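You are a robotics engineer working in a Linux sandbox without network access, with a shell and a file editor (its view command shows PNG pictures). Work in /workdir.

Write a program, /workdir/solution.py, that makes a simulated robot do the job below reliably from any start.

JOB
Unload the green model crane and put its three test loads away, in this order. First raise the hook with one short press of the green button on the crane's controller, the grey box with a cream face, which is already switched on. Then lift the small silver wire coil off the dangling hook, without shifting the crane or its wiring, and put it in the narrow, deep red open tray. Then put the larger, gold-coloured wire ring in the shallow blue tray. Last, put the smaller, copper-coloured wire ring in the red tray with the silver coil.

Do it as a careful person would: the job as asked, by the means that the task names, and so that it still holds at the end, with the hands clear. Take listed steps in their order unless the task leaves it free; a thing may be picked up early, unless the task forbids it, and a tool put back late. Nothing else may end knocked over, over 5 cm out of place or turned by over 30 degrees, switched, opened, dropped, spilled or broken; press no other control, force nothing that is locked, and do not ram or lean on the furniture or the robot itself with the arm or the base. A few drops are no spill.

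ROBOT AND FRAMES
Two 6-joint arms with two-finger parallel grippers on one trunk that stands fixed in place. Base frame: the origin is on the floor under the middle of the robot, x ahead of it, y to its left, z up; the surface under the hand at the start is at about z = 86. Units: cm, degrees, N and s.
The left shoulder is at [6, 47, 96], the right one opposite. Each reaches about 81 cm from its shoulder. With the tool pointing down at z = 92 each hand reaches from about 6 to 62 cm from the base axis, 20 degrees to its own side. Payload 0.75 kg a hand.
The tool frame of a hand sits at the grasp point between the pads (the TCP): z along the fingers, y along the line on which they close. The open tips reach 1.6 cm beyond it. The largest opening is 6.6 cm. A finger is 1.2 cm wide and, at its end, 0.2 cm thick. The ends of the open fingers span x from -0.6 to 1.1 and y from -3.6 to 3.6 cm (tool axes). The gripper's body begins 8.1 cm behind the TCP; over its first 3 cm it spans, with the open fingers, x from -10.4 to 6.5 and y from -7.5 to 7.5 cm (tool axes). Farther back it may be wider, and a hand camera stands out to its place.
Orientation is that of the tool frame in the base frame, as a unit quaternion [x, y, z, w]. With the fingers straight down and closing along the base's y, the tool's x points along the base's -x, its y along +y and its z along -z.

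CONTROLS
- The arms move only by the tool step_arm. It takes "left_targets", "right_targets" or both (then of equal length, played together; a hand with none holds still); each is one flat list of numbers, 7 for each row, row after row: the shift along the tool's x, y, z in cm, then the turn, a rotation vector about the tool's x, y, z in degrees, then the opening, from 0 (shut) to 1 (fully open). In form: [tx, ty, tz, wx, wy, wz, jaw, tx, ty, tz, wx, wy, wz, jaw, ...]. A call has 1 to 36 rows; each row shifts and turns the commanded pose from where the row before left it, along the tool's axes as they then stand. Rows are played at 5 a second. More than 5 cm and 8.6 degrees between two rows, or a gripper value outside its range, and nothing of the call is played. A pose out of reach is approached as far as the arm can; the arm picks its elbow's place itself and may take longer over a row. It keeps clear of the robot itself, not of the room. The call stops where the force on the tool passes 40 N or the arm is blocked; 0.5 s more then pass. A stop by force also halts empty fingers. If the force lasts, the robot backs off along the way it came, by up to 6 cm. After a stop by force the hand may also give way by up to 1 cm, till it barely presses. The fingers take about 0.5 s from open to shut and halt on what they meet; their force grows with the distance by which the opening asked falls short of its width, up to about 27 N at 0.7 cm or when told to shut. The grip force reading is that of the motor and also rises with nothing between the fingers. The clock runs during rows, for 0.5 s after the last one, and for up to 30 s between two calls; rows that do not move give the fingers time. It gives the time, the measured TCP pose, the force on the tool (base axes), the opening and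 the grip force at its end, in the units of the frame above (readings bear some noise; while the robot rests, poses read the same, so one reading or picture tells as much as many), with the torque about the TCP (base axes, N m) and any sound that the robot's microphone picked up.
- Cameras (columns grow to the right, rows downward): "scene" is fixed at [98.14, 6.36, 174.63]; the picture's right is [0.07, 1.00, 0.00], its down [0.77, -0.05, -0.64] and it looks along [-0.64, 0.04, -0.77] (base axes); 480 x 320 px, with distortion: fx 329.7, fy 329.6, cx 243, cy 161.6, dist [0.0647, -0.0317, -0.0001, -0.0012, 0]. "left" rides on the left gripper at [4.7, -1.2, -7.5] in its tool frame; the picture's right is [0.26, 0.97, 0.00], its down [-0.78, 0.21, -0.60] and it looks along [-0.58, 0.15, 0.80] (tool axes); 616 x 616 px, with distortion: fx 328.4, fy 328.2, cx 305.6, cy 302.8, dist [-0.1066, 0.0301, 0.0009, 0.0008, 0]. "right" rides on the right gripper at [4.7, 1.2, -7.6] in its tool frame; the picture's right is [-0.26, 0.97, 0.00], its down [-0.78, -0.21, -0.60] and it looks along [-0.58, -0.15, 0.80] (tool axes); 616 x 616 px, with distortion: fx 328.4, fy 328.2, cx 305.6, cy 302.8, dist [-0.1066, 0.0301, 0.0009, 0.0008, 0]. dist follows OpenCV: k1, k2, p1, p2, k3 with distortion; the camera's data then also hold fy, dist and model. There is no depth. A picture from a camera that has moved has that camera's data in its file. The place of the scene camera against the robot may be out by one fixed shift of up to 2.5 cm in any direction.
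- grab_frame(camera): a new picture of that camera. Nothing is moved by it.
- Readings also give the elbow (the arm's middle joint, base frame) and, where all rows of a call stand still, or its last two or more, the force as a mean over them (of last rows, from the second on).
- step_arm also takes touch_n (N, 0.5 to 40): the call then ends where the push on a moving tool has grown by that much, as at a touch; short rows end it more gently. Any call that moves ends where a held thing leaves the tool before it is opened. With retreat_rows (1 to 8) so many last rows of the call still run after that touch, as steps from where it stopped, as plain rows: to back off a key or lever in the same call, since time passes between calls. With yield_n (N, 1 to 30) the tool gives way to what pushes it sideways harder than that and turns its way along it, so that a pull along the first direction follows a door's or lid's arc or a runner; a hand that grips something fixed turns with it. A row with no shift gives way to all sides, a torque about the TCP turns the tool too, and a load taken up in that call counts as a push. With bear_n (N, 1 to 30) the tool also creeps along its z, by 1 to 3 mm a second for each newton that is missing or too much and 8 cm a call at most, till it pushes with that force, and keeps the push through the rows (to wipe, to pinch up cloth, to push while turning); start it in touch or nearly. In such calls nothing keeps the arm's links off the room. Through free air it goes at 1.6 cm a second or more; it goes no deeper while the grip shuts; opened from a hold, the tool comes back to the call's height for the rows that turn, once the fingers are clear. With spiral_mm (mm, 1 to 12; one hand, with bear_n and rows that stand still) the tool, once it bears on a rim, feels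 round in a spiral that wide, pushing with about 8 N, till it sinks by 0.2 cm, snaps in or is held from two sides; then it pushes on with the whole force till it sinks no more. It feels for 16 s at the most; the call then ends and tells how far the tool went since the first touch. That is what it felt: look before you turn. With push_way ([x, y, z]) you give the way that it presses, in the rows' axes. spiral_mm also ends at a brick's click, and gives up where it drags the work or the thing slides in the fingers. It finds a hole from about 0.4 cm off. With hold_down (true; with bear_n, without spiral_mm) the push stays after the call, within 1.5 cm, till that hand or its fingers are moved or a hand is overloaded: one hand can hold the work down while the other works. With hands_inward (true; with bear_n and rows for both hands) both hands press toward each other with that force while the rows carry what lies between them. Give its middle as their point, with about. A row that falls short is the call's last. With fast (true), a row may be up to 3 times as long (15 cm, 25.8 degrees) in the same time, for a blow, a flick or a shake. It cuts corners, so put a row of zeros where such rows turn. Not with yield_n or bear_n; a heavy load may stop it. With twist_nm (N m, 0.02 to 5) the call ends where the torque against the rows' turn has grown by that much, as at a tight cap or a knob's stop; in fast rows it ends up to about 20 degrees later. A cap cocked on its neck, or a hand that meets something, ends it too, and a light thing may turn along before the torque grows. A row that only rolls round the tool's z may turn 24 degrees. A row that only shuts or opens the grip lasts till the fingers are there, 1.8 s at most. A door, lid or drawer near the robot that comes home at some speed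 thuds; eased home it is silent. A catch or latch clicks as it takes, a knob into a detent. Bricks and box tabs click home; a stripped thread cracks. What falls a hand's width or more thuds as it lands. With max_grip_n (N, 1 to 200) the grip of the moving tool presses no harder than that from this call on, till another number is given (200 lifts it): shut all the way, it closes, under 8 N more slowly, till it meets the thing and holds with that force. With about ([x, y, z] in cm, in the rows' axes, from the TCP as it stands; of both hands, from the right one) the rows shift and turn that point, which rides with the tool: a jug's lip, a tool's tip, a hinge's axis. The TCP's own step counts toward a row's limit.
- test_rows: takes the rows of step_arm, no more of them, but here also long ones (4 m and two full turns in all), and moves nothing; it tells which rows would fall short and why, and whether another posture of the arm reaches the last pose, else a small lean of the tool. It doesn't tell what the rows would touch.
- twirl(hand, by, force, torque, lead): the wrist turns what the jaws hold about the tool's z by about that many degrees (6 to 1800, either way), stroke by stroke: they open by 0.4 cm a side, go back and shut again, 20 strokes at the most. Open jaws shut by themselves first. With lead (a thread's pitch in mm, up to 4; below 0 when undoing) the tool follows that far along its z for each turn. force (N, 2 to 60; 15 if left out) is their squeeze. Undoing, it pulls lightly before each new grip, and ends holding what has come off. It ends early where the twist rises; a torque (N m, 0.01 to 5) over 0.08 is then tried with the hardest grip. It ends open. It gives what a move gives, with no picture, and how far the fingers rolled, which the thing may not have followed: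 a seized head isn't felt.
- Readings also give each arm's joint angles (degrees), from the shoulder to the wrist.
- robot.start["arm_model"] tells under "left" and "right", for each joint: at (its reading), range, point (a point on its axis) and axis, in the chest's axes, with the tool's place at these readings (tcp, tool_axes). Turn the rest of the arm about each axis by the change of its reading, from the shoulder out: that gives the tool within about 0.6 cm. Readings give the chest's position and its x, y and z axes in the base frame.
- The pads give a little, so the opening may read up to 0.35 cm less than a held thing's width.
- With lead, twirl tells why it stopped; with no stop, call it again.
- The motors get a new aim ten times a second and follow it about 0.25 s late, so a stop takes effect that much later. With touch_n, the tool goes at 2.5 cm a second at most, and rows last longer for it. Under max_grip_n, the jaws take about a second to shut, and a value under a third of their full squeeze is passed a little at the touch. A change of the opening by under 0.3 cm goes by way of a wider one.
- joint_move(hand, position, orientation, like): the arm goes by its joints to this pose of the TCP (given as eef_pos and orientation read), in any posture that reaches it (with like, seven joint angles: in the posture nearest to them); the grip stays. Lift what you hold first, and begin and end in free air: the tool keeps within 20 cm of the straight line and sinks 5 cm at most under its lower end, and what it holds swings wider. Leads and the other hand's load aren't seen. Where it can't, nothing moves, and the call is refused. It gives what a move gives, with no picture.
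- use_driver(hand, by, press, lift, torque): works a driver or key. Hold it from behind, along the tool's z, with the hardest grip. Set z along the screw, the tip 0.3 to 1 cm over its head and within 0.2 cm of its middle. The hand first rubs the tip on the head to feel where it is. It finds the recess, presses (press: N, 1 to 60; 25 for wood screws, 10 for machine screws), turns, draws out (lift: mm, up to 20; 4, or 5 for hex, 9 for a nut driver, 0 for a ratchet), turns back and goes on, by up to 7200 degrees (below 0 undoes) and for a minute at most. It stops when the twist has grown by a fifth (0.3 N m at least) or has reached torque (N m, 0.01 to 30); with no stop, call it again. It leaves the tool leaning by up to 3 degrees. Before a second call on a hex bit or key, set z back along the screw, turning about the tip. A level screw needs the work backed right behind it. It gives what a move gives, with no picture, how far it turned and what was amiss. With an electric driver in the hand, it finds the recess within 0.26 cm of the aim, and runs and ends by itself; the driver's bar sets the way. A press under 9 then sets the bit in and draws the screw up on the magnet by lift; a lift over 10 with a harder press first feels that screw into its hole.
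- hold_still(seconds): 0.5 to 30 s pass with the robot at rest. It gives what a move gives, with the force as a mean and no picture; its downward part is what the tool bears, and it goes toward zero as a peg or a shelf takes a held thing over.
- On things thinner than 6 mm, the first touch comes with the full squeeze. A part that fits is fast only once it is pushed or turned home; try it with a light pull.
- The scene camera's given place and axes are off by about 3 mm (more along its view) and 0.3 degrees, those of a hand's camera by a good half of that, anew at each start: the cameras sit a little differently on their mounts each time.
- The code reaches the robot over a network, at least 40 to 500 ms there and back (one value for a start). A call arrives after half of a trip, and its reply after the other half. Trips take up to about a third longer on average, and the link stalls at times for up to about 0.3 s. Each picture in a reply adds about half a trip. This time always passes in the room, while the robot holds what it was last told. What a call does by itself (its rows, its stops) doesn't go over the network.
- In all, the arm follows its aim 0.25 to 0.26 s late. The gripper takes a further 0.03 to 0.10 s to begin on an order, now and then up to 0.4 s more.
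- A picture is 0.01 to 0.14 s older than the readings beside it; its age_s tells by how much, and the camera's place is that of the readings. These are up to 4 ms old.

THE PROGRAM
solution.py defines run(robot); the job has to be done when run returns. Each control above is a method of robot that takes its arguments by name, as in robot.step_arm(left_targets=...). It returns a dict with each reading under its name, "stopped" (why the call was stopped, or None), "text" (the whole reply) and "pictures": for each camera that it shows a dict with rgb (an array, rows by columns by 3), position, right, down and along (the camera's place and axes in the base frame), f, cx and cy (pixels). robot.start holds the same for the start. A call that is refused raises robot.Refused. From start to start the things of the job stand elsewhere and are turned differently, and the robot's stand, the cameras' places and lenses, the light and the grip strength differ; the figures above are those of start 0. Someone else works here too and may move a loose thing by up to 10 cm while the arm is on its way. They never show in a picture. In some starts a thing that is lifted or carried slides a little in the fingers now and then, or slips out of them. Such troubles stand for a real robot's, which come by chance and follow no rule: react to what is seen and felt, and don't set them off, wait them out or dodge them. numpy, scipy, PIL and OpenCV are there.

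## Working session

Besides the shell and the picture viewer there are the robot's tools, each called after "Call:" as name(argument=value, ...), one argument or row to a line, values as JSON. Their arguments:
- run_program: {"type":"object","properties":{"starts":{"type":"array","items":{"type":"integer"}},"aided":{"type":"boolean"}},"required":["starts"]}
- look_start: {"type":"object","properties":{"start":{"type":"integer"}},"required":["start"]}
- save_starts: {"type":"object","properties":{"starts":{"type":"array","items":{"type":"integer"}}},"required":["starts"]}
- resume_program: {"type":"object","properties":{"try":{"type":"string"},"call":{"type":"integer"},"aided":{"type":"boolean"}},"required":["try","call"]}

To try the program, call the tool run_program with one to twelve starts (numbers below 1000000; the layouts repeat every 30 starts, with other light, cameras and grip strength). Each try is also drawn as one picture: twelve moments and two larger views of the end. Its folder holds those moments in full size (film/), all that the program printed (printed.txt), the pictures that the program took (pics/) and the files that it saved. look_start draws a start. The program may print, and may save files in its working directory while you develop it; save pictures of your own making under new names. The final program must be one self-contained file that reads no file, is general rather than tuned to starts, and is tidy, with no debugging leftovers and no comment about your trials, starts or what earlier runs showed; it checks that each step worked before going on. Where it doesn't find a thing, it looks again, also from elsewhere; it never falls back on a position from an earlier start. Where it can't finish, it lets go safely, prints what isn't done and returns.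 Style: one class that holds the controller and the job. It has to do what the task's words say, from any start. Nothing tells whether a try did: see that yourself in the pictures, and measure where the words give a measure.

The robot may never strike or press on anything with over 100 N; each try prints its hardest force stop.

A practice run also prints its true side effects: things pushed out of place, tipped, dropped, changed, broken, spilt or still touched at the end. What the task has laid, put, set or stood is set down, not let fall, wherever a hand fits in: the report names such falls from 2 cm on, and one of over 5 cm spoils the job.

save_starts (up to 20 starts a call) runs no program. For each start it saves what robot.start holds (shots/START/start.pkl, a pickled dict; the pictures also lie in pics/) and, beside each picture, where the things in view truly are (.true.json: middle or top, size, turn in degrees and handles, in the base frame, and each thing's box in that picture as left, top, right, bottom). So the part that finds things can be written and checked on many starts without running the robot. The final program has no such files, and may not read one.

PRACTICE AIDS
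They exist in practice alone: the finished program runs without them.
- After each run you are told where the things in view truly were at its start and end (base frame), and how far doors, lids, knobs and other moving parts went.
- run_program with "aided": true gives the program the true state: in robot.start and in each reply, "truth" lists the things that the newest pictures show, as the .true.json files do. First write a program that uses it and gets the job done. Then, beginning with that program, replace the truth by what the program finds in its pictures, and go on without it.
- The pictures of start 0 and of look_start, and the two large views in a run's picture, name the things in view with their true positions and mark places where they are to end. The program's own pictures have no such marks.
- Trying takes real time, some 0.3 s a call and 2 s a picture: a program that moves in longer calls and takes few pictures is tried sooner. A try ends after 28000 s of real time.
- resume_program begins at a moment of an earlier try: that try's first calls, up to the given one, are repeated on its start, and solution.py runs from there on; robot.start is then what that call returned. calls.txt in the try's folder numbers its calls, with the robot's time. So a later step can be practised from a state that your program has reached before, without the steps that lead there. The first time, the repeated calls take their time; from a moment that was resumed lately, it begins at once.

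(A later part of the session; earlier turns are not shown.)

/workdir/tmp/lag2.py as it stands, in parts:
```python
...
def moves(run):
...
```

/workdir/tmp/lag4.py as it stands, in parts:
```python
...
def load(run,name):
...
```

```bash
cd /workdir; ls; ls src dev tmp | head -120; cat dev/final.py; cat dev/build.py
```

```text
dev
pics
runs
shots
solution.py
src
start0
tmp
dev:
build.py
cam.py
ed.py
ex1.py
ex10.py
ex2.py
ex3.py
ex4.py
ex5.py
ex6.py
ex7.py
ex8.py
ex9.py
exlib.py
final.py
kin.py
mover.py
off.py
rec.py
sfm.py
slip.py

src:
p0_head.py
p1_arm.py
p2_map.py
p3_find.py
p4_plan.py
p5_job.py

tmp:
017_start94.pkl
017_start95.pkl
017_start97.pkl
017_start98.pkl
017_start99.pkl
019_start97.pkl
020_start111.pkl
020_start93.pkl
a.py
a.txt
a1.py
a10.py
a11.py
a12.py
a13.py
a14.py
a15.py
a16.py
a17.py
a18.py
a2.py
a3.py
a4.py
a5.py
a6.py
a7.py
a8.py
a9.py
all0.png
all1.png
b.py
b.txt
c.py
col.py
d.py
e.py
e1.py
e2.py
e3.py
e4.py
e5.py
e6.py
e7.py
ends.py
f.py
final_v1.py
g.py
gp.py
h.py
h2.py
held.py
hk.py
hk7.py
lag.py
lag2.py
lag3.py
lag4.py
lagrows.npy
moved.py
mv.py
o.txt
picks.py
press.py
s0.png
s0c.png
seq.pkl
sheet.py
state.pkl
sum.py
t1.py
t2.py
t3.py
t4.py
t5.py
t6.py
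t7.py
t8.py
t9.py
v.png
import glob,re
s=''.join(open(p).read() for p in sorted(glob.glob('src/p*.py')))
s=s.replace('    def note(self, *words):\n        pass\n\n','')
s=''.join(l for l in s.splitlines(True) if not l.lstrip().startswith('self.note('))
assert 'note(' not in s and 'traceback' not in s
open('solution.py','w').write(s); compile(s,'solution.py','exec')
print(len(s.splitlines()),'lines, longest',max(map(len,s.splitlines())))
"""python dev/build.py [tail] -> solution.py (parts + optional dev tail)"""
import sys,glob
parts=sorted(glob.glob('src/p*.py'))
s=''.join(open(p).read() for p in parts)
for t in sys.argv[1:]: s+='\n\n'+open(f'dev/{t}.py').read()
open('solution.py','w').write(s)
print(len(s.splitlines()),'lines')
```

```bash
cd /workdir; cat src/p5*; cat dev/ex10.py
```

```text
    # ---------------------------------------------------------------- searching

    def note(self, *words):
        pass

    @staticmethod
    def station(x, y, z, heading, pitch):
        return np.array([x, y, z], float), aim(heading, pitch)

    def park(self, arm):
        goal = self.station(*STATIONS[arm.name][0])
        if apart(self.pose(arm), goal)[0] > 3:
            self.travel(arm, goal)

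    def survey(self):
        """Look over the bench with both hands, which also calibrates the arms and cameras."""
        self.park(self.left)
        for arm in (self.right, self.left):
            self.set_opening(arm, FULL_OPENING)
            for station in STATIONS[arm.name]:
                self.glide(arm, self.station(*station), speed=3.5)
                self.look(arm)
            self.calibrate_mount(arm)
        for name in (*TRAYS, "gold", "copper"):
            places = (self.spot(name, view) for view in self.views[::-1])
            place = next((place for place in places if place is not None), None)
            if place is not None:
                self.things[name] = place

    def sweep(self, arm):
        """Yield views of the whole bench within an arm's reach."""
        side = np.sign(arm.points[1][1])
        for (x, y), heading in product(SWEEP, (20, -25)):
            position = np.array([x, side * y, BENCH + 18])
            view = self.visit(arm, [(position, aim(self.bearing(arm, position) + heading, pitch))
                                    for pitch in (88, 75, 62)])
            if view:
                yield view

    def spot(self, name, view, guess=None):
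        return (self.spot_tray if name in TRAYS else self.spot_ring)(name, view, guess)

    def look_down(self, place, distance, heading=0):
        """Look at a place on the bench with the right hand, from about straight above it."""
        target = np.r_[place[:2], BENCH]
        bearing = self.bearing(self.right, target) + heading
        poses = [self.hover(target, aim(bearing + turn, pitch), far, 0.25 * far + 1.5)
                 for pitch, far, turn in product((88, 76, 64, 52), (distance, distance + 4), (0, 35, -35))]
        return self.visit(self.right, poses)

    def views_of(self, name):
        """Yield views of where a thing was last, then of its surroundings, then of the bench."""
        last = self.things.get(name)
        if last is not None:
            looks = [((0, 0), 7, 0), ((0, 0), 14, 60), ((0, 0), 14, -60)]
            looks += [(7 * level(heading)[:2], 12, heading / 4) for heading in (0, 90, 180, -90)]
            for shift, distance, heading in looks:
                view = self.look_down(last[:2] + shift, distance, heading)
                if view:
                    yield view
        yield from self.sweep(self.right)

    def locate(self, name):
        """Find a tray or a load that lies on the bench, and measure its place from close by."""
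        for view in self.views_of(name):
            place = self.spot(name, view)
            if place is not None and np.linalg.norm(np.r_[place[:2], BENCH] - view.camera[0]) > 19:
                view = self.look_down(place, 7)
                place = self.spot(name, view) if view else None
            if place is not None:
                self.note("located", name, place)
                self.things[name] = place
                return place
        raise RuntimeError(f"the {name} {kind(name)} is nowhere to be seen")

    def notice_trays(self, view):
        """Take note of a tray that shows in a view where none was known to be."""
        for name in TRAYS:
            place, known = self.spot_tray(name, view), self.things.get(name)
            if place is not None and (known is None or np.linalg.norm(place[:2] - known[:2]) > 1.5):
                self.note("noticed", name, place, known)
                self.things[name] = place

    def first_sight(self, arm, spot, name):
        """A rough place of the button or the hook block, from more views if need be."""
        place, more = spot(self.views), self.sweep(arm)
        while place is None:
            if next(more, None) is None:
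                raise RuntimeError(f"the {name} is nowhere to be seen")
            place = spot(self.views[-6:])
        return place

    # ---------------------------------------------------------------- the crane

    def study_hook(self):
        """Measure the hook's place and the way it opens, and see whether the coil hangs on it."""
        arm, views, block = self.right, [], None
        if "block" not in self.things:
            self.things["block"] = self.first_sight(arm, self.spot_block, "crane's hook")
        self.set_opening(arm, 3.5)
        bearing = self.bearing(arm, self.things["block"])
        for turns in ((-32, -12, 24, 6), (-24, 32, 14, -4)):
            for turn in turns:
                hook, slant = self.things["block"] - UP, aim(bearing + turn, 40)
                view = self.visit(arm, [self.hover(hook, slant, far) for far in (9, 11, 13, 16)])
                views += [view] if view else []
            block = self.spot_block(views) if len(views) >= 3 else None
            if block is not None:
                self.things["block"], self.hook_heading = block, self.coil_heading(views, block)
                self.note("hook", block, self.hook_heading)
                if self.hook_heading is not None:
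                    return
        if block is None:
            raise RuntimeError("the crane's hook cannot be made out")
        self.coil_hangs = False

    def aim_at_button(self):
        """Measure the green button from close by; return the pose that just touches it."""
        arm = self.left
        button = self.first_sight(arm, self.spot_button, "green button")
        for _ in range(3):
            self.set_opening(arm, FULL_OPENING)
            bearing = self.bearing(arm, button)
            pitches = [pitch for pitch in (70, 62, 54, 46) if all(
                self.reaches(arm, (button + lift * UP, aim(bearing, pitch))) for lift in (0, 5))]
            if not pitches:
                raise RuntimeError("the green button is out of reach")
            pitch = min(pitches, key=lambda pitch: self.stretch(arm, (button, aim(bearing, pitch))))
            views = [self.visit(arm, [self.hover(button, aim(bearing + turn, pitch - 5), far)
                                      for far in (7, 10)]) for turn in (25, -25)]
            self.set_opening(arm, 0, rows=3)
            views.append(self.visit(arm, [self.hover(button, aim(bearing, pitch), 5.5, 1.5)]))
            found = self.spot_button([view for view in views if view])
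            if found is not None and np.linalg.norm(found - button) < 1.5:
                turn = aim(bearing, pitch)
                return found - turn @ [TIP_NEAR, 0, TIP_Z] - 0.15 * level(bearing), turn
            if found is None:
                self.set_opening(arm, FULL_OPENING)
                found = self.first_sight(arm, lambda views: self.spot_button(views[-3:]), "green button")
            button = found
        raise RuntimeError("the green button cannot be made out")

    def block_shift(self, arm):
        """How far from its resting place an arm's camera sees the hook block, or None."""
        for _ in range(3):
            view = self.look(arm)
            block = self.track_block(view, self.things["block"])
            if block is not None:
                return block - self.things["block"]
        return None

    def raise_hook(self):
        """Press the green button once; only a press that moved nothing is repeated, deeper."""
        arm = self.left
        self.study_hook()
        for overshoot in (1.5, 2.0, 2.5):
            position, turn = self.aim_at_button()
            self.settle(arm, (position + 1.6 * UP, turn), 0.2)
            self.glide(arm, (position + 0.7 * UP, turn), speed=0.4, free=False)
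            start, lean = arm.command
            pressed = (start + position - self.pose(arm)[0] - overshoot * UP, lean)
            released = (pressed[0] + 4.5 * UP, lean)
            try:
                self.play(arm, [blend(arm.command, pressed, 0.5)] + [pressed] * 4 + [released] * 4)
            except InterruptedError as trouble:
                print(f"The press was cut short: {trouble}")
            self.glide(arm, (position + 5 * UP, turn))
            height, shift = self.things["block"][2], self.block_shift(self.right)
            self.note("rise", shift)
            if shift is None:
                self.study_hook()
            else:
                self.things["block"][2] += shift[2]
            if self.things["block"][2] > height + 0.3:
                return
        raise RuntimeError("the hook does not rise")

    def watch_hook(self):
        """Park the left camera where it sees the hook block; return the shift it sees, or None."""
        arm = self.left
        self.set_opening(arm, 5)
        for turn in (22, 8, 34, -8):
            hook = self.things["block"] - UP
            view = self.visit(arm, [self.hover(hook, aim(self.bearing(arm, hook) + turn, pitch), far)
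                                    for far in (13, 17, 21, 26) for pitch in (42, 30)])
            seen = self.track_block(view, self.things["block"]) if view else None
            if seen is not None:
                return seen - self.things["block"]
        return None

    def pinch_coil(self):
        """Close the right fingers on the flat faces of the hanging coil."""
        arm, points = self.right, self.obstacles(self.right, but="block")
        coil = self.things["block"] - COIL_BELOW_BLOCK * UP
        middle = np.array([0.03, 0, TIP_Z - 0.1])
        bearing = self.bearing(arm, coil)
        along = bearing + wrap(2 * (self.hook_heading + 90 - bearing)) / 2
        for twist, pitch in product(range(0, 49, 6), (38, 44)):
            turn = aim(along + twist * np.sign(bearing - along), pitch)
            pose = (coil - turn @ middle, turn)
            if self.reaches(arm, (pose[0] + UP, turn)) and self.clearance(pose, 2.0, points) > 0.5:
                break
        else:
            raise RuntimeError("the coil is out of reach")
        self.travel(arm, self.hover(*pose, 4.5))
        shift = self.block_shift(arm)
        if shift is None or np.linalg.norm(shift) > 0.7:
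            raise InterruptedError("the hook is not where it was")
        coil = self.things["block"] + shift - COIL_BELOW_BLOCK * UP
        pose = (coil - turn @ middle, turn)
        self.set_opening(arm, 2.0)
        self.settle(arm, self.hover(*pose, 1.9), 0.2)
        self.settle(arm, pose, 0.15, speed=0.5)
        self.set_opening(arm, 0, rows=6, max_grip_n=GRIP_FORCE)
        position, turn = self.pose(arm)
        middle, eye = (coil - position) @ turn * [1, 0, 1], UP @ turn * [1, 0, 1]
        self.held = SimpleNamespace(name="silver", middle=middle, eye=eye / np.linalg.norm(eye),
                                    normal=np.array([0.0, 1, 0]), width=LOAD_THICKNESS, release=1.3)
        self.note("pinch", middle)
        self.check_grip()

    def unhook(self):
        """Lift the coil's eye sideways over the hook's tip, and see that the hook stays behind.

        The left camera shows that after a short way; the right one only from farther back.
        """
        arm, rest = self.right, self.watch_hook()
        watcher, distance, rest = (arm, 5, 0) if rest is None else (self.left, 1.6, rest)
        self.pinch_coil()
        position, turn = self.pose(arm)
        side = turn[:, 1] * np.sign(turn[:, 1] @ level(self.hook_heading))
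        back = -level(heading_of(turn[:, 2]))
        for aside, lift in ((1.5, 1.15), (1.5, 1.5), (-1.5, 1.15)):
            off = position + aside * side + lift * UP
            self.glide(arm, (off, turn), speed=0.15, free=False)
            self.glide(arm, (off + distance * back, turn), speed=0.3)
            self.set_opening(arm, 0, rows=4)
            self.check_grip()
            shift = self.block_shift(watcher)
            self.note("unhook", watcher.name, None if shift is None else shift - rest)
            if shift is not None and np.linalg.norm((shift - rest)[:2]) < 0.4:
                self.coil_hangs = False
                self.glide(arm, (off + 5 * back, turn), speed=1.0)
                return
            self.glide(arm, (off, turn), (position, turn), speed=0.3)
        raise RuntimeError("the coil does not come off the hook")

    # ---------------------------------------------------------------- the loads

    def gripping(self):
        """Whether the fingers stand as wide as the held load is."""
        return max(0.12, self.held.width - 0.55) < self.width(self.right) < self.held.width + 0.5

    def check_grip(self):
        self.note("grip", self.held.name, self.width(self.right))
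        if not self.gripping():
            raise InterruptedError(f"the {self.held.name} load is not in the fingers")

    def aim_at(self, name, approach):
        """Approach a tray or a load and look again, till it lies where the hand was aimed.

        Returns the pose that approach() aimed for, corrected by the last look. Where the hand
        hides or shades the thing, two like sightings from farther off will do.
        """
        steady = False
        for _ in range(5):
            aimed = self.things[name]
            position, turn = approach()
            view, known = self.look(self.right), self.things[name]
            seen = self.spot(name, view, known)
            self.note("pick" if name in LOADS else "tray", name, aimed, seen)
            if seen is None and not steady:
                steady = np.linalg.norm(self.locate(name)[:2] - known[:2]) < 0.4
                continue
            seen = self.things[name] = known if seen is None else seen
            miss = seen - aimed
            if np.linalg.norm(miss[:2]) < 0.6 and (name in LOADS or abs(miss[2]) < 4):
                self.things[name] = np.r_[seen[:2], aimed[2]]
                return position + miss * [1, 1, 0], turn
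        raise InterruptedError(f"the {name} {kind(name)} does not keep still")

    def pick(self, name):
        """Grip a load that lies flat across its diameter, with the fingertips on the bench."""
        arm = self.right

        def approach():
            self.notice_trays(self.views[-1])
            pose, opening = self.plan_grasp(name)
            self.set_opening(arm, opening)
            self.travel(arm, (pose[0] + 3 * UP, pose[1]))
            return pose
        self.set_opening(arm, 5)
        self.locate(name)
        position, turn = self.aim_at(name, approach)
        self.settle(arm, (position + 0.8 * UP, turn))
        self.glide(arm, (position - 0.35 * UP, turn), speed=0.3, free=False)
        self.note("touch", self.pose(arm)[0] - position)
        self.set_opening(arm, 0, rows=6, max_grip_n=GRIP_FORCE)
        place, (at, turn) = self.things[name], self.pose(arm)
        middle = np.r_[place[:2] - at[:2], BENCH + LOAD_THICKNESS / 2 - position[2]] @ turn
        eye = level(place[2]) @ turn
        extra = np.clip((self.width(arm) + PAD_GIVE) / 2 - LOADS[name], 0, EYE_RADIUS)
        middle[1], width = -extra * np.sign(eye[1]), 2 * (LOADS[name] + extra)
        self.held = SimpleNamespace(name=name, middle=middle, eye=eye, normal=UP @ turn,
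                                    width=width, release=width + 0.4)
        self.check_grip()
        self.glide(arm, (at + 3.3 * UP, turn), speed=0.8)
        self.check_grip()

    def put(self, tray):
        """Carry the held load over a tray, lower it as far as the fingers fit in and let go."""
        arm = self.right
        drop = 0.9 if tray == "red" and self.held.width > 1 else 0.15

        def approach():
            pose = self.plan_release(tray, drop)
            self.travel(arm, (pose[0] + (3.0 - drop) * UP, pose[1]), speed=2.2)
            self.check_grip()
            return pose
        if tray not in self.things:
            self.locate(tray)
        position, turn = self.aim_at(tray, approach)
        self.settle(arm, (position + (TRAYS[tray][2] + 0.1 - drop) * UP, turn))
        self.settle(arm, (position, turn), 0.16, speed=0.4)
        self.check_grip()
        self.note("release at", self.pose(arm)[0] - position)
        self.set_opening(arm, self.held.release, rows=4)
        self.things[self.held.name], self.held = self.things[tray].copy(), None
        self.glide(arm, (position + 3.5 * UP, turn), speed=0.5)

    def lies_in(self, name, tray):
        """Whether the load shows inside the tray, clear of its rim."""
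        self.set_opening(self.right, 5)
        place = self.locate(tray)
        area, middle = self.wire_in_tray(name, tray, self.views[-1])
        self.note("in tray", name, area, None if middle is None else self.tray_gap(tray, place, middle))
        return area > 0.7 and self.tray_gap(tray, place, middle) < -0.7

    def recover(self):
        """After a stop or a slip: remember where a lost load fell, and back the right hand off."""
        arm = self.right
        self.set_opening(arm, arm.opening, rows=4)
        position, turn = self.pose(arm)
        if self.held and (self.coil_hangs or not self.gripping()):
            self.things[self.held.name] = np.r_[(position + turn @ self.held.middle)[:2], 0]
            self.note("lost", position + turn @ self.held.middle, self.width(arm))
            self.set_opening(arm, self.held.release)
            self.held = None
        if self.coil_hangs:
            self.glide(arm, self.hover(position, turn, 4), speed=0.8)
        elif position[2] < BENCH + 5:
            self.glide(arm, (np.r_[position[:2], BENCH + 5], turn), speed=0.8)

    def stow(self, name, tray):
        """Bring a load into its tray; after a slip or a stop, find it again and go on."""
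        for attempt in range(8):
            try:
                if attempt and self.coil_hangs:
                    self.park(self.left)
                    self.study_hook()
                if self.coil_hangs:
                    self.unhook()
                self.park(self.left)
                if not self.held:
                    if attempt and self.lies_in(name, tray):
                        return
                    self.pick(name)
                self.put(tray)
                if self.lies_in(name, tray):
                    return
            except InterruptedError as trouble:
                print(f"Looking again: {trouble}")
                self.recover()
        raise RuntimeError("too many attempts failed")

    def let_go(self):
        """Lay a load that is still in the fingers on a free spot of the bench."""
        arm = self.right
        self.recover()
        if not self.held:
            return
        position, points = self.pose(arm)[0], self.obstacles(arm)
        turn = aim(self.bearing(arm, position), 90 if self.held.width > 1 else 70)
        lowest = (np.vstack([self.load_points(), [TIP_NEAR, 0, TIP_Z]]) @ turn.T)[:, 2].min()
        for distance, heading in product((0, 4, 8), (0, 60, -60, 110, -110)):
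            spot = np.r_[position[:2], BENCH + 0.2 - lowest] + distance * level(heading)
            clear = self.clearance((spot, turn), self.held.release, points) > 1
            if clear and self.reaches(arm, (spot, turn)):
                self.travel(arm, (spot + 3 * UP, turn))
                self.glide(arm, (spot, turn), speed=0.5)
                break
        self.set_opening(arm, self.held.release, rows=4)
        self.held = None
        self.recover()

    def run(self):
        """Do the steps in their order, then withdraw both hands."""
        steps = [("raise the hook", self.raise_hook)]
        steps += [(f"put the {name} load in the {tray} tray", partial(self.stow, name, tray))
                  for name, tray in (("silver", "red"), ("gold", "blue"), ("copper", "red"))]
        endings = [partial(self.park, self.right), partial(self.park, self.left)]
        try:
            self.survey()
            while steps:
                steps[0][1]()
                print("Done:", steps.pop(0)[0])
        except Exception as trouble:
            self.note("fail", traceback.format_exc())
            print(f"Stopping: {trouble}. Not done:", "; ".join(words for words, _ in steps))
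            endings.insert(0, self.let_go)
        for ending in endings:
            try:
                ending()
            except (RuntimeError, InterruptedError, self.robot.Refused) as trouble:
                print(f"Could not withdraw: {trouble}")


def run(robot):
    CraneJob(robot).run()
def run(robot):
    r = Rec(robot); J = r.job = CraneJob(r); f = open('notes.txt', 'w')
    J.survey(); J.study_hook(); arm = J.left
    position, turn = J.aim_at_button()
    S = [(6, 0.5), (9, 0.5), (6, 0.35)]; k = int(abs(robot.start['left_eef_pos'][0]) * 100) % 3
    for touch, step in S[k:] + S[:k]:
        J.settle(arm, (position + 1.6 * UP, turn), 0.2)
        J.glide(arm, (position + 0.7 * UP, turn), speed=0.4, free=False)
        start, lean = arm.command
        f0 = np.array(J.now['left_force']); t0 = J.now['time_s']
        pressed = (start + position - J.pose(arm)[0] - 1.8 * UP, lean)
        n = round(2.5 / step)
        rows = [blend(arm.command, pressed, (k + 1) / n) for k in range(n)] + [pressed] * 2 + [(pressed[0] + h * UP, lean) for h in (4.8, 6, 6)]
        msg = ''
        try: J.play(arm, rows, touch_n=touch, retreat_rows=3)
        except InterruptedError as e: msg = str(e)
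        J.forget_command(arm)
        msg += ' '.join(l for l in J.now['text'].splitlines() if l.startswith(('a touch', 'heard')))
        dt = J.now['time_s'] - t0; end = J.pose(arm)[0] - position
        J.glide(arm, (position + 5 * UP, turn))
        shift = J.block_shift(J.right)
        print(touch, step, 'f0', f0.round(0), 'dt %.1f' % dt, 'end', end.round(1), 'rise', None if shift is None else shift[2].round(2), msg[:150].replace('it went on from', '>'), file=f, flush=True)
        if shift is not None: J.things['block'][2] += shift[2]
    r.save()
```

```bash
cd /workdir; python dev/final.py; cmp solution.py tmp/final_v1.py && echo same; cat src/p0* src/p1*
```

```text
1443 lines, longest 107
same
"""Raise the model crane's hook, unhook its coil and put the three wire loads into their trays.

The arms' readings are degrees off, so every picture of a hand camera goes into a bundle
adjustment that maps the bench and learns each arm's error. All things are found in these
pictures, in the frame of that map. Lengths are in cm and angles in degrees; a pose is a pair
(position, rotation matrix) of the tool.
"""
from functools import partial
from itertools import combinations, product
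from types import SimpleNamespace

import cv2
import numpy as np
from scipy.ndimage import center_of_mass, find_objects, label, map_coordinates
from scipy.optimize import least_squares
from scipy.sparse import coo_matrix
from scipy.sparse.csgraph import connected_components
from scipy.spatial import ConvexHull, cKDTree
from scipy.spatial.transform import Rotation

BENCH = 86.0                    # the map is laid so that the bench top has this height
UP = np.array([0.0, 0.0, 1.0])
JOINTS = [0, 1, 3, 4, 5, 6]     # the readings that belong to real joints
FULL_OPENING = 6.6
TIP_Z, TIP_FAR, TIP_NEAR = 1.6, -0.17, 0.82     # the fingers' end edge in the tool frame

# The hand behind the fingers, as boxes in the tool frame: x from, x to, half width, z from, z to.
HAND = np.array([(-3, 3, 7.6, -12, -8.1), (-3.5, 3.5, 3.5, -24, -12),
                 (-10.6, -3, 3.5, -16, -9.5), (2, 6.6, 2.6, -9.5, -6.2)])

# Shapes of the things of the job: trays as (length, width, height), loads by their radius.
TRAYS = {"red": (5.0, 3.4, 2.0), "blue": (6.0, 5.0, 0.8)}
TRAY_WALL, TRAY_FLOOR, TRAY_CORNER = 0.28, 0.4, 0.25
LOADS = {"silver": 1.0, "gold": 1.3, "copper": 1.1}
LOAD_THICKNESS, EYE_RADIUS = 0.3, 0.26
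BUTTON_RADIUS, BUTTON_HEIGHT, BLOCK_RADIUS = 0.72, 0.6, 0.36
COIL_BELOW_BLOCK = 2.4          # from the middle of the green hook block to that of the coil
HOOK_SHANK = np.array([(-0.12, -0.62), (-0.17, -0.66), (-0.21, -0.71)])    # (to the opening, up)
GRIP_FORCE, PAD_GIVE = 10, 0.15

# Where the hands look over the bench from: x, y, z, heading and pitch.
STATIONS = {
    "right": [(30, -24, 104, 0, 88), (24, -20, 103, 35, 90), (28, -9, 104, 50, 85),
              (32, -6, 104, 5, 70), (35, -17, 102, 25, 80), (37, -27, 103, 45, 65)],
    "left": [(30, 38, 107, -10, 85), (28, 24, 104, -50, 85), (37, 20, 104, -15, 72),
             (37, 34, 101, -35, 55), (43, 28, 102, -55, 72)]}
SWEEP = [(34, 14), (30, 0), (24, -10), (42, 6), (42, 26), (26, 34), (20, 12)]     # y to the arm's side


def kind(name):
    return "tray" if name in TRAYS else "load"


def rot(vector):
    """Rotation matrix of a rotation vector."""
    return Rotation.from_rotvec(vector, degrees=True).as_matrix()


def rotvec(matrix):
    """Rotation vector of a rotation matrix."""
    return Rotation.from_matrix(matrix).as_rotvec(degrees=True)


def skew(v):
    """Cross product matrices of vectors."""
    return np.cross(np.eye(3), np.asarray(v)[..., None, :])


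def level(heading):
    """Horizontal unit vectors for headings."""
    angle = np.radians(heading)
    return np.stack([np.cos(angle), np.sin(angle), 0 * angle], -1)


def heading_of(vector):
    return np.degrees(np.arctan2(vector[1], vector[0]))


def wrap(angle):
    return (angle + 180) % 360 - 180


def aim(heading, pitch):
    """Tool orientation with level jaws, pointing along a heading and pitch degrees down."""
    z = level(heading) * np.cos(np.radians(pitch)) - UP * np.sin(np.radians(pitch))
    y = level(heading + 90)
    return np.stack([np.cross(y, z), y, z], 1)


def box_distance(beyond):
    """Signed distance from a box, given by how far points lie beyond it along each axis."""
    return np.linalg.norm(np.maximum(beyond, 0), axis=-1) + np.minimum(beyond.max(-1), 0)


def blend(a, b, share):
    """The pose that lies a share of the way from pose a to pose b."""
    return a[0] + share * (b[0] - a[0]), rot(share * rotvec(b[1] @ a[1].T)) @ a[1]


def apart(a, b):
    """Distance and angle between two poses."""
    return np.linalg.norm(b[0] - a[0]), np.linalg.norm(rotvec(b[1] @ a[1].T))


class CraneJob:
    """The controller of both arms, the perception and the steps of the job."""

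    def __init__(self, robot):
        self.robot = robot
        self.now = robot.start
        self.left, self.right = self.load_arm("left"), self.load_arm("right")
        self.views = []
        self.matches = {}
        self.cloud = np.zeros((0, 3))
        self.things = {}
        self.held = None
        self.hook_heading = None
        self.coil_hangs = True

    # ---------------------------------------------------------------- kinematics

    def load_arm(self, name):
        """Collect the model, the camera and the control state of one arm."""
        start = self.robot.start
        model, picture = start["arm_model"][name], start["pictures"][name]
        chest = np.array(start["chest position"])
        axes = np.array(model["axis"])[JOINTS]
        arm = SimpleNamespace(
            name=name, zero=np.array(model["at"])[JOINTS], limits=np.array(model["range"])[JOINTS],
            points=np.array(model["point"])[JOINTS] + chest,
            axes=axes / np.linalg.norm(axes, axis=1)[:, None],
            home=(np.array(model["tcp"]) + chest, rot(rotvec(np.transpose(model["tool_axes"])))),
            lens=np.array([[picture["f"], 0, picture["cx"]],
                           [0, picture["fy"], picture["cy"]], [0, 0, 1]]),
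            dist=np.array(picture["dist"], float), opening=FULL_OPENING, learnt=None, masks={})
        position, turn = self.reading(arm)
        camera = rot(rotvec(np.stack([picture[k] for k in ("right", "down", "along")], 1)))
        arm.mount = (turn.T @ (picture["position"] - position), turn.T @ camera)
        rows, columns = picture["rgb"].shape[:2]
        pixels = np.dstack(np.meshgrid(np.arange(columns), np.arange(rows)))
        arm.pixel_rays = self.undistort(arm, pixels).reshape(rows, columns, 3)
        self.forget_command(arm)
        return arm

    def reading(self, arm):
        """The pose that the motors report."""
        return (np.array(self.now[arm.name + "_eef_pos"], float),
                Rotation.from_quat(self.now[arm.name + "_orientation"]).as_matrix())

    def joints(self, arm):
        coarse = np.array(self.now[arm.name + "_joint angles"])[JOINTS]
        fine = self.inverse(arm, self.reading(arm), coarse)
        return fine if fine is not None and np.abs(fine - coarse).max() < 1 else coarse

    def other(self, arm):
        return self.left if arm is self.right else self.right

    def width(self, arm):
        return self.now[arm.name + "_gripper_width"]

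    @staticmethod
    def forward(arm, q):
        """Tool pose, Jacobian, and each joint's place and link rotation at joint angles q."""
        turn, shift, places, links = np.eye(3), np.zeros(3), [], []
        for point, joint in zip(arm.points, rot(arm.axes * (q - arm.zero)[:, None])):
            places.append(turn @ point + shift)
            shift = shift + turn @ (point - joint @ point)
            turn = turn @ joint
            links.append(turn)
        places, links = np.array(places), np.array(links)
        position = turn @ arm.home[0] + shift
        axes = np.einsum("nij,nj->ni", links, arm.axes)
        jacobian = np.vstack([np.radians(np.cross(axes, position - places)).T, axes.T])
        return (position, turn @ arm.home[1]), jacobian, places, links

    def inverse(self, arm, pose, q):
        """Joint angles near q at which the motors report the pose, or None."""
        for _ in range(30):
            (position, turn), jacobian = self.forward(arm, q)[:2]
            miss = np.r_[pose[0] - position, rotvec(pose[1] @ turn.T)]
            if np.abs(miss).max() < 2e-3:
                return q
            step = np.linalg.solve(jacobian.T @ jacobian + 1e-5 * np.eye(6), jacobian.T @ miss)
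            q = np.clip(q + step * min(1, 25 / np.abs(step).max()), *arm.limits.T)
        return None

    @staticmethod
    def bearing(arm, position):
        """Heading from the arm's shoulder to a place."""
        return heading_of(position - arm.points[1])

    @staticmethod
    def wrist(arm, pose):
        return pose[0] - np.linalg.norm(arm.home[0] - arm.points[4]) * pose[1][:, 2]

    def stretch(self, arm, pose):
        """How far a pose lies in the last 5 cm of the reach, where forces read far too high."""
        reach = np.linalg.norm(arm.points[[2, 4]] - arm.points[[1, 2]], axis=1).sum()
        return max(np.linalg.norm(self.wrist(arm, pose) - arm.points[1]) - reach + 5, 0)

    def reaches(self, arm, pose):
        """Whether the pose can be held with a bent elbow and the wrist off its dead point."""
        if self.stretch(arm, pose) > 3.3:
            return False
        q = arm.zero.copy()
        q[0] += arm.axes[0, 2] * wrap(self.bearing(arm, self.wrist(arm, pose))
                                      - self.bearing(arm, arm.home[0]))
        q[5] = 0
        q = self.inverse(arm, pose, q)
        return q is not None and q[4] > 12 and abs(q[3]) < 100 and abs(q[5]) < 140

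    # ---------------------------------------------------------------- error of the readings

    def error_basis(self, arm, q):
        """Pose errors (shift, turn) of one standard deviation from each fault of the arm."""
        (position, _), jacobian, places, links = self.forward(arm, q)
        shift = np.vstack([np.eye(3), np.zeros((3, 3))])
        turns = [np.vstack([np.radians(skew(place - position)), np.eye(3)]) for place in places]
        bends = [0.2 * turn @ link for turn, link in zip(turns[1:], links)]
        return np.hstack([2.0 * jacobian, 0.8 * shift, turns[0], 0.3 * shift @ links[-1]] + bends)

    @staticmethod
    def error_covariance(basis_a, q_a, basis_b, q_b):
        """Covariance of pose errors: the faults above and a small part that varies smoothly."""
        nearness = np.exp(-0.5 * ((q_a[:, None] - q_b[None]) ** 2).sum(2) / 11.0 ** 2)
        return basis_a @ basis_b.T + np.kron(nearness, np.diag(np.repeat([0.05, 0.09], 3) ** 2))

    def error_at(self, arm, q):
        if arm.learnt is None:
            return np.zeros(6)
        basis, known_q, weights = arm.learnt
        return self.error_covariance(self.error_basis(arm, q), q[None], basis, known_q) @ weights

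    def pose(self, arm):
        """Where the tool truly is."""
        position, turn = self.reading(arm)
        error = self.error_at(arm, self.joints(arm))
        return position + error[:3], rot(error[3:]) @ turn

    def joints_for(self, arm, pose, q):
        """Joint angles near q that truly bring the tool to the pose."""
        for _ in range(2):
            error = self.error_at(arm, q)
            q = self.inverse(arm, (pose[0] - error[:3], rot(-error[3:]) @ pose[1]), q)
            if q is None:
                raise RuntimeError(f"the {arm.name} arm cannot reach {pose[0].round(1)}")
        return q

    # ---------------------------------------------------------------- motion

    def forget_command(self, arm):
        """Take the reading as a first guess of the commanded pose, at the start and after a stop."""
        arm.command, arm.way, arm.doubt = self.reading(arm), np.zeros(6), 0.7 ** 2

    def lag(self, arm, q, way):
        """How far friction and weight hold each joint off its command (way: -1, 0 or 1)."""
        (position, turn), _, places, _ = self.forward(arm, q)
        lever = np.linalg.norm((position - 10 * turn[:, 2] - places[1])[:2])
        sag = np.array([0, 0.025 * lever - 0.635, 0.085, 0, 0.125, 0])
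        return sag - way * np.array([0.08, 0.6 + 0.01 * lever, 0.365, 0.1, 0.125, 0.18])

    def play(self, arm, commands, **options):
        """Send commanded poses, one a row; a call that ends early raises InterruptedError."""
        rows = []
        for command in commands:
            start = arm.command
            length, angle = apart(start, command)
            count = int(max(length / 4.9, angle / 8.4)) + 1
            for k in range(count):
                (p, turn), arm.command = arm.command, blend(start, command, (k + 1) / count)
                rows.append(np.r_[turn.T @ (arm.command[0] - p), rotvec(turn.T @ arm.command[1]),
                                  arm.opening / FULL_OPENING])
        for k in range(0, len(rows), 36):
            targets = {arm.name + "_targets": np.ravel(rows[k:k + 36]).tolist()}
            self.now = self.robot.step_arm(**targets, **options)
            if self.now["stopped"] or "out of reach" in self.now["text"]:
                self.forget_command(arm)
                raise InterruptedError(self.now["stopped"] or "a pose was out of reach")

    def glide(self, arm, *goals, speed=2.2, free=True, again=True):
        """Move through true poses in straight lines, at most speed cm a row.

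        Each joint is commanded ahead by its lag. A move in free air ends with the command
        in the middle of the friction's dead band, where the arm does not creep; where the arm
        then rests tells more exactly what the command is. Friction alone can read as a force
        that stops the arm, so after one such stop the move is finished slowly.
        """
        q, start, commands, legs = self.joints(arm), self.pose(arm), [], []
        for leg, goal in enumerate(goals):
            length, angle = apart(start, goal)
            count = int(1.3 * max(length / speed, angle / 6.5)) + 1
            shares = np.arange(1, count + 1) / count
            for share in (shares + (1 - np.cos(np.pi * shares)) / 2) / 2:
                before, q = q, self.joints_for(arm, blend(start, goal, share), q)
                arm.way = np.where(np.abs(q - before) > 0.04, np.sign(q - before), arm.way)
                commands.append(self.forward(arm, q - self.lag(arm, q, arm.way))[0])
                legs.append((commands[-1][0], leg))
            start = goal
        commands.append(commands[-1])
        if free:
            arm.way = np.zeros(6)
            rest = q - self.lag(arm, q, arm.way)
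            commands += [commands[-1], self.forward(arm, rest)[0]]
        arm.doubt += 0.05 ** 2 + (0.006 * apart(arm.command, commands[-1])[0]) ** 2
        try:
            self.play(arm, commands)
        except InterruptedError as trouble:
            if not again or "force" not in str(trouble):
                raise
            leg = min(legs, key=lambda item: np.linalg.norm(item[0] - arm.command[0]))[1]
            self.glide(arm, *goals[leg:], speed=min(speed, 1.0), free=free, again=False)
            return
        if free:
            gain = arm.doubt / (arm.doubt + 0.18 ** 2)
            arm.command = self.forward(arm, rest + gain * np.clip(self.joints(arm) - q, -2, 2))[0]
            arm.doubt *= 1 - gain

    def settle(self, arm, goal, tolerance=0.12, speed=0.6):
        """Move to a pose and correct until the tool is within the tolerance of it."""
        for attempt in range(7):
            distance, angle = apart(self.pose(arm), goal)
            if distance < tolerance * (1 + attempt / 6) and angle < 1.5:
                return
            self.glide(arm, goal, speed=speed)
        if apart(self.pose(arm), goal)[0] > 4 * tolerance:
            raise InterruptedError(f"the {arm.name} hand did not arrive")

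    def set_opening(self, arm, opening, rows=2, **options):
        arm.opening = float(np.clip(opening, 0, FULL_OPENING))
        self.play(arm, [arm.command] * rows, **options)
```

```bash
cd /workdir; for d in runs/023* runs/024*; do echo == $d; cat $d/notes.txt 2>/dev/null || ls $d; done | head -90; cat dev/ex8.py dev/rec.py tmp/sum.py tmp/press.py
```

```text
== runs/023_start109
8 0.3 f0 [ 3. -3.  7.] dt 3.3 end [-0.2  0.2  2.8] rise 1.8 
12 0.3 f0 [ 3. -3.  6.] dt 3.4 end [-0.3  0.1  2.2] rise 1.98 
8 0.2 f0 [ 4. -2.  8.] dt 3.8 end [-0.2  0.1  2.7] rise 0.5 
== runs/023_start151
8 0.3 f0 [-8.  6.  1.] dt 3.2 end [-0.   0.   2.9] rise 1.59 
12 0.3 f0 [ 1. -1.  6.] dt 3.6 end [-0.1  0.1  2.8] rise 1.83 
8 0.2 f0 [ 3. -1.  6.] dt 4.0 end [-0.   0.3  2.5] rise 0.88 
== runs/023_start153
8 0.3 f0 [ 3. -2.  6.] dt 3.4 end [-0.2  0.   2.9] rise 1.94 
12 0.3 f0 [ 5. -2.  6.] dt 3.7 end [-0.2  0.2  2.5] rise 2.05 
8 0.2 f0 [ 2. -3.  7.] dt 4.2 end [-0.3  0.   2.3] rise 0.31 
== runs/023_start90
8 0.3 f0 [2. 0. 6.] dt 3.6 end [ 0.2 -0.1  2.4] rise 1.97 
12 0.3 f0 [ 3. -3.  6.] dt 3.7 end [ 0.2 -0.2 -0.4] rise 2.29 
8 0.2 f0 [-5.  3.  2.] dt 3.3 end [ 0.3 -0.2  2.8] rise 0.0 
== runs/024_start100
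6 0.35 f0 [ 5. -3.  6.] dt 3.3 end [-0.1  0.1  6. ] rise 1.5 a touch in row 6; > row 10 heard: click
6 0.5 f0 [ 2. -3.  6.] dt 3.1 end [-0.2  0.1  5.7] rise 1.11 a touch in row 5; > row 8 heard: click, click
9 0.5 f0 [ 6. -5.  6.] dt 3.2 end [ 0.1 -0.   4.9] rise 1.65 a touch in row 6; > row 8 heard: click, click
== runs/024_start123
6 0.5 f0 [ 3. -2.  8.] dt 3.1 end [-0.2  0.1  3.8] rise 1.48 a touch in row 5; > row 8 heard: click
9 0.5 f0 [ 4. -3.  6.] dt 3.2 end [-0.   0.1  4. ] rise 1.58 a touch in row 5; > row 8 heard: click
6 0.35 f0 [ 4. -4.  5.] dt 3.4 end [-0.   0.1  3.7] rise 1.2 a touch in row 7; > row 10 heard: click
== runs/024_start151
9 0.5 f0 [ 0. -1.  7.] dt 2.8 end [0.1 0.1 4.1] rise 1.55 a touch in row 5; > row 8 heard: click, click
6 0.35 f0 [ 2. -1.  6.] dt 3.0 end [-0.1  0.2  3.8] rise 1.5 a touch in row 6; > row 10 heard: click
6 0.5 f0 [ 3. -0.  6.] dt 2.9 end [0.2 0.  4.6] rise 0.9 a touch in row 5; > row 8 heard: click
== runs/024_start82
6 0.5 f0 [11. -7.  4.] dt 3.2 end [ 0.1 -0.1  3.6] rise 1.62 a touch in row 7; > row 8 heard: click
9 0.5 f0 [ 5. -3.  7.] dt 2.9 end [-0.2  0.2  3.9] rise 1.63 a touch in row 5; > row 8 heard: click, click
6 0.35 f0 [ 4. -2.  6.] dt 3.1 end [-0.  -0.   4.5] rise 1.04 a touch in row 7; > row 10 heard: click
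== runs/024_start91
6 0.5 f0 [ 0. -0.  6.] dt 2.8 end [0.1 0.1 4.2] rise 1.5 a touch in row 5; > row 8 heard: click, click
9 0.5 f0 [-0.  0.  5.] dt 2.9 end [0.1 0.2 4.3] rise 1.69 a touch in row 5; > row 8 heard: click, click, click, click
6 0.35 f0 [ 3. -1.  6.] dt 3.1 end [-0.1  0.2  4. ] rise 1.01 a touch in row 7; > row 10 heard: click
== runs/024_start92
9 0.5 f0 [ 12. -12.   4.] dt 3.9 end [-0.2  0.1  0.1] rise 2.89 a touch in row 8; > row 9 heard: click, click, click
6 0.35 f0 [ 4. -3.  6.] dt 3.3 end [-0. -0.  6.] rise 1.15 a touch in row 7; > row 10 heard: click, click
6 0.5 f0 [ 4. -4.  7.] dt 3.1 end [ 0.  -0.1  4.7] rise 0.21 a touch in row 6; > row 8 heard: click
def run(robot):
    r = Rec(robot); J = r.job = CraneJob(r)
    f = open('notes.txt', 'w')
    def note(*w):
        r.tag = str(w[0]); print('%.0f' % r.last['time_s'], len(r.log), *[round(float(x), 2) if isinstance(x, float) else x for x in w], file=f, flush=True)
    J.note = note
    import builtins
    def quiet(*w):
        note('PRINT', *w)
        if w[0] != 'Done:': builtins.print(*w)
    globals()['print'] = lambda *w, **k: builtins.print(*w, **k) if k else quiet(*w)
    J.run()
    f.close(); r.save()
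import copy, pickle, time, traceback
np.set_printoptions(suppress=True, linewidth=170, precision=2)
class Rec:
    """robot wrapper that logs"""
    def __init__(s, robot):
        s.r = robot; s.start = robot.start; s.log = []; s.last = robot.start; s.tag = ''; s.moves = []
    def step_arm(s, **kw):
        s.last = s.r.step_arm(**kw); s.moves.append((s.tag, kw, s.last)); return s.last
    def hold_still(s, **kw):
        s.last = s.r.hold_still(**kw); return s.last
    def grab_frame(s, camera):
        r = s.r.grab_frame(camera=camera)
        s.log.append(dict(held=copy.deepcopy(s.job.held), things=copy.deepcopy(s.job.things), hangs=s.job.coil_hangs, tag=s.tag, cam=camera, reply=r, last={k: v for k, v in s.last.items() if k != 'pictures'}))
        return r
    def __getattr__(s, n): return getattr(s.r, n)
    def save(s):
        pickle.dump(s.log, open('log.pkl', 'wb')); pickle.dump(s.start, open('start.pkl', 'wb')); pickle.dump(s.moves, open('moves.pkl', 'wb'))
import sys,glob,re
for d in sorted(glob.glob(f'runs/{sys.argv[1]}_start*'),key=lambda s:int(s.split('start')[1])):
    L=open(d+'/notes.txt').read().splitlines();o=[]
    for l in L:
        w=l.split(' ',2)[-1]
        if w.startswith(('rise','pinch','unhook','lost','slide','hang')): o.append(re.sub(r'\s+',' ',w))
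        elif w.startswith('release at') or w.startswith('touch'):
            v=[float(x) for x in re.findall(r'-?\d+\.\d*',w)]
            if max(map(abs,v))>0.2: o.append(w)
        elif w.startswith('release'): o.append('m'+w.split()[1])
        elif w.startswith('in tray'): o.append('in'+' '.join(w.split()[3:]))
        elif 'None' in w or ('PRINT' in w and 'Done' not in w): o.append(l[:110])
    print(d[5:],' | '.join(o))
import sys,glob,re,pickle,numpy as np
from scipy.spatial.transform import Rotation as R
np.set_printoptions(suppress=True,precision=0,linewidth=150)
rows=[]
for p in sys.argv[1:]:
  for d in sorted(glob.glob(f'runs/{p}_start*')):
    try: M=pickle.load(open(d+'/moves.pkl','rb'))
    except Exception: continue
    rise=[l for l in open(d+'/notes.txt') if ' rise ' in l]
    for i,(tag,kw,rep) in enumerate(M):
        t=np.reshape(kw.get('left_targets',[]),(-1,7))
        if len(t) in (9,10) and t[0,6]==0 and np.abs(t[2:5,:3]).max()<1e-6 and np.abs(t[5,:3]).max()>2:
            b=M[i-1][2];z=R.from_quat(b['left_orientation']).as_matrix()[:,2]
            rows.append((round(np.degrees(np.arcsin(-z[2]))),d[5:],np.array(b['left_eef_pos'][:2]),np.array(b['left_force']),round(np.linalg.norm(t[0,:3])*2,2),rise[0].split()[-1].strip(']') if rise and '] ' not in rise[0][-3:] else '',rep['stopped'] and rep['stopped'][:16]))
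for r in sorted(rows,key=lambda r:(r[2][0]>51,r[2][1])): print(*r)
```

```bash
cd /workdir; cat > tmp/clicks.py <<'E'
import sys,glob,re,pickle,numpy as np
from scipy.spatial.transform import Rotation as R
np.set_printoptions(suppress=True,precision=0,linewidth=170)
for p in sys.argv[1:]:
  for d in sorted(glob.glob(f'runs/{p}_start*')):
    try: M=pickle.load(open(d+'/moves.pkl','rb'))
    except Exception: continue
    rise=[l for l in open(d+'/notes.txt') if ' rise ' in l]
    o=[]
    for i,(tag,kw,rep) in enumerate(M):
        h=[l for l in rep['text'].splitlines() if l.startswith('heard')]
        if h and 'left_targets' in kw: o.append((i,len(kw['left_targets'])//7,h[0].count('click'),rep['stopped'] and rep['stopped'][:14], np.array(M[i-1][2]['left_force'])))
    print(d[5:],*o,[re.sub(r'\s+',' ',r.split('rise')[1]).strip()[-6:] for r in rise])
E
python tmp/clicks.py 012 013 014 015 016 017 018 019 020 021 | sed 's/array//g'; ls runs | tail -40 | tr '\n' ' '; ls runs/022_start153
```

```text
012_start1 (26, 9, 1, None, ([11., -8.,  4.])) ['545321']
012_start3 (26, 9, 3, None, ([ 13., -10.,   4.])) ['820064']
012_start8 (25, 9, 1, None, ([ 29., -22.,   4.])) ['569245']
013_start34 (27, 10, 1, 'stopped in row', ([13., -9.,  6.])) ['2.05']
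013_start41 (27, 10, 1, None, ([ 3., -3.,  5.])) ['1.31']
013_start42 (26, 10, 1, None, ([ 3., -2.,  7.])) ['1.44']
013_start43 (26, 10, 1, None, ([ 29., -23.,   3.])) ['1.28']
013_start46 []
013_start47 (26, 10, 1, None, ([ 5., -2.,  7.])) ['1.34']
013_start54 (26, 10, 1, None, ([ 4., -2.,  7.])) ['1.46']
013_start59 (26, 10, 1, None, ([ 4., -3.,  7.])) ['1.43']
014_start46 (26, 9, 1, None, ([ 3., -0.,  6.])) ['1.27']
014_start60 (25, 9, 1, None, ([ 26., -19.,   4.])) ['1.21']
014_start62 (26, 9, 1, None, ([ 9., -8.,  4.])) ['0.59']
014_start65 (36, 9, 1, None, ([ 3., -2.,  5.])) ['0.0', '1.25']
014_start66 (26, 9, 1, None, ([ 24., -15.,   2.])) ['1.1']
014_start67 (26, 9, 1, None, ([ 2., -2.,  6.])) ['1.28']
014_start69 (26, 9, 1, None, ([ 3., -3.,  6.])) ['1.06']
014_start74 (27, 9, 1, None, ([ 6., -6.,  4.])) ['1.12']
014_start75 (27, 9, 1, None, ([ 27., -20.,   3.])) ['1.11']
014_start78 (31, 9, 1, None, ([ 3., -3.,  6.])) ['0.91']
015_start46 (26, 9, 1, None, ([-2.,  1.,  5.])) ['. 1.3]']
015_start62 (26, 9, 1, None, ([ 3., -4.,  8.])) [' 1.28]']
015_start65 (26, 9, 1, None, ([ 3., -1.,  6.])) [' 1.24]']
015_start78 (26, 9, 1, None, ([ 5., -3.,  7.])) [' 1.33]']
015_start80 (26, 9, 1, None, ([ 3., -3.,  6.])) ['. 1.3]']
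015_start81 (26, 9, 1, None, ([ 5., -3.,  4.])) [' 1.13]']
015_start82 (26, 9, 1, None, ([ 22., -14.,   3.])) [' 1.23]']
015_start83 (26, 9, 1, None, ([ 3., -2.,  5.])) [' 1.31]']
015_start85 (26, 9, 1, None, ([ 16., -11.,   5.])) [' 1.15]']
015_start86 (27, 9, 1, None, ([-3.,  2.,  5.])) [' 1.32]']
016_start100 (26, 9, 1, None, ([ 9., -7.,  3.])) [' 0.85]']
016_start109 (26, 9, 1, None, ([ 22., -15.,   3.])) [' 1.18]']
016_start87 (26, 9, 1, None, ([ 2., -2.,  5.])) [' 1.29]']
016_start88 (26, 9, 1, None, ([ 2., -1.,  6.])) [' 1.3 ]']
016_start90 (26, 9, 2, 'stopped in row', ([ 3., -3.,  5.])) [' 1.87]']
016_start91 (26, 9, 1, None, ([10., -6.,  4.])) [' 0.97]']
016_start92 (26, 9, 1, None, ([ 5., -5.,  2.])) [' 1.12]']
016_start93 (26, 9, 1, None, ([ 13., -10.,   3.])) [' 1.02]']
017_start94 (26, 9, 1, None, ([ 4., -2.,  6.])) [' 1.33]']
017_start95 (26, 9, 1, None, ([ 3., -1.,  6.])) [' 1.28]']
017_start96 (26, 9, 1, None, ([ 5., -2.,  6.])) [' 1.23]']
017_start97 (28, 9, 1, None, ([ 2., -1.,  6.])) [' 1.25]']
017_start98 (26, 9, 1, None, ([ 4., -3.,  6.])) [' 1.33]']
017_start99 (26, 9, 1, None, ([ 3., -2.,  6.])) [' 1.29]']
018_start94 (26, 9, 1, None, ([ 5., -3.,  7.])) [' 1.29]']
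018_start97 (26, 9, 1, None, ([ 2., -2.,  7.])) [' 1.32]']
018_start99 (26, 9, 1, None, ([ 2., -2.,  6.])) [' 1.3 ]']
019_start94 (26, 9, 1, None, ([ 6., -4.,  3.])) [' 1.02]']
019_start97 (28, 9, 1, None, ([ 3., -2.,  5.])) [' 1.23]']
019_start99 (26, 9, 1, None, ([ 2., -2.,  6.])) [' 1.34]']
020_start110 (26, 9, 1, None, ([ 1., -0.,  5.])) [' 1.34]']
020_start111 (26, 9, 1, None, ([ 3., -3.,  5.])) [' 1.35]']
020_start112 (26, 9, 1, None, ([ 5., -3.,  8.])) [' 1.28]']
020_start113 (26, 9, 1, None, ([ 0., -2.,  5.])) [' 1.31]']
020_start93 (26, 9, 1, None, ([-2.,  0.,  5.])) ['. 1.3]']
021_start123 (26, 9, 1, None, ([11., -8.,  4.])) [' 0.92]']
021_start93 (26, 9, 1, None, ([ 4., -3.,  5.])) [' 1.3 ]']
016_start93 017_start94 017_start95 017_start96 017_start97 017_start98 017_start99 018_start94 018_start97 018_start99 019_start94 019_start97 019_start99 020_start110 020_start111 020_start112 020_start113 020_start93 021_start123 021_start93 022_start150 022_start151 022_start152 022_start153 022_start154 022_start155 022_start156 022_start157 022_start158 022_start159 023_start109 023_start151 023_start153 023_start90 024_start100 024_start123 024_start151 024_start82 024_start91 024_start92 calls.txt
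film
film.png
pics
printed.txt
solution.py
```

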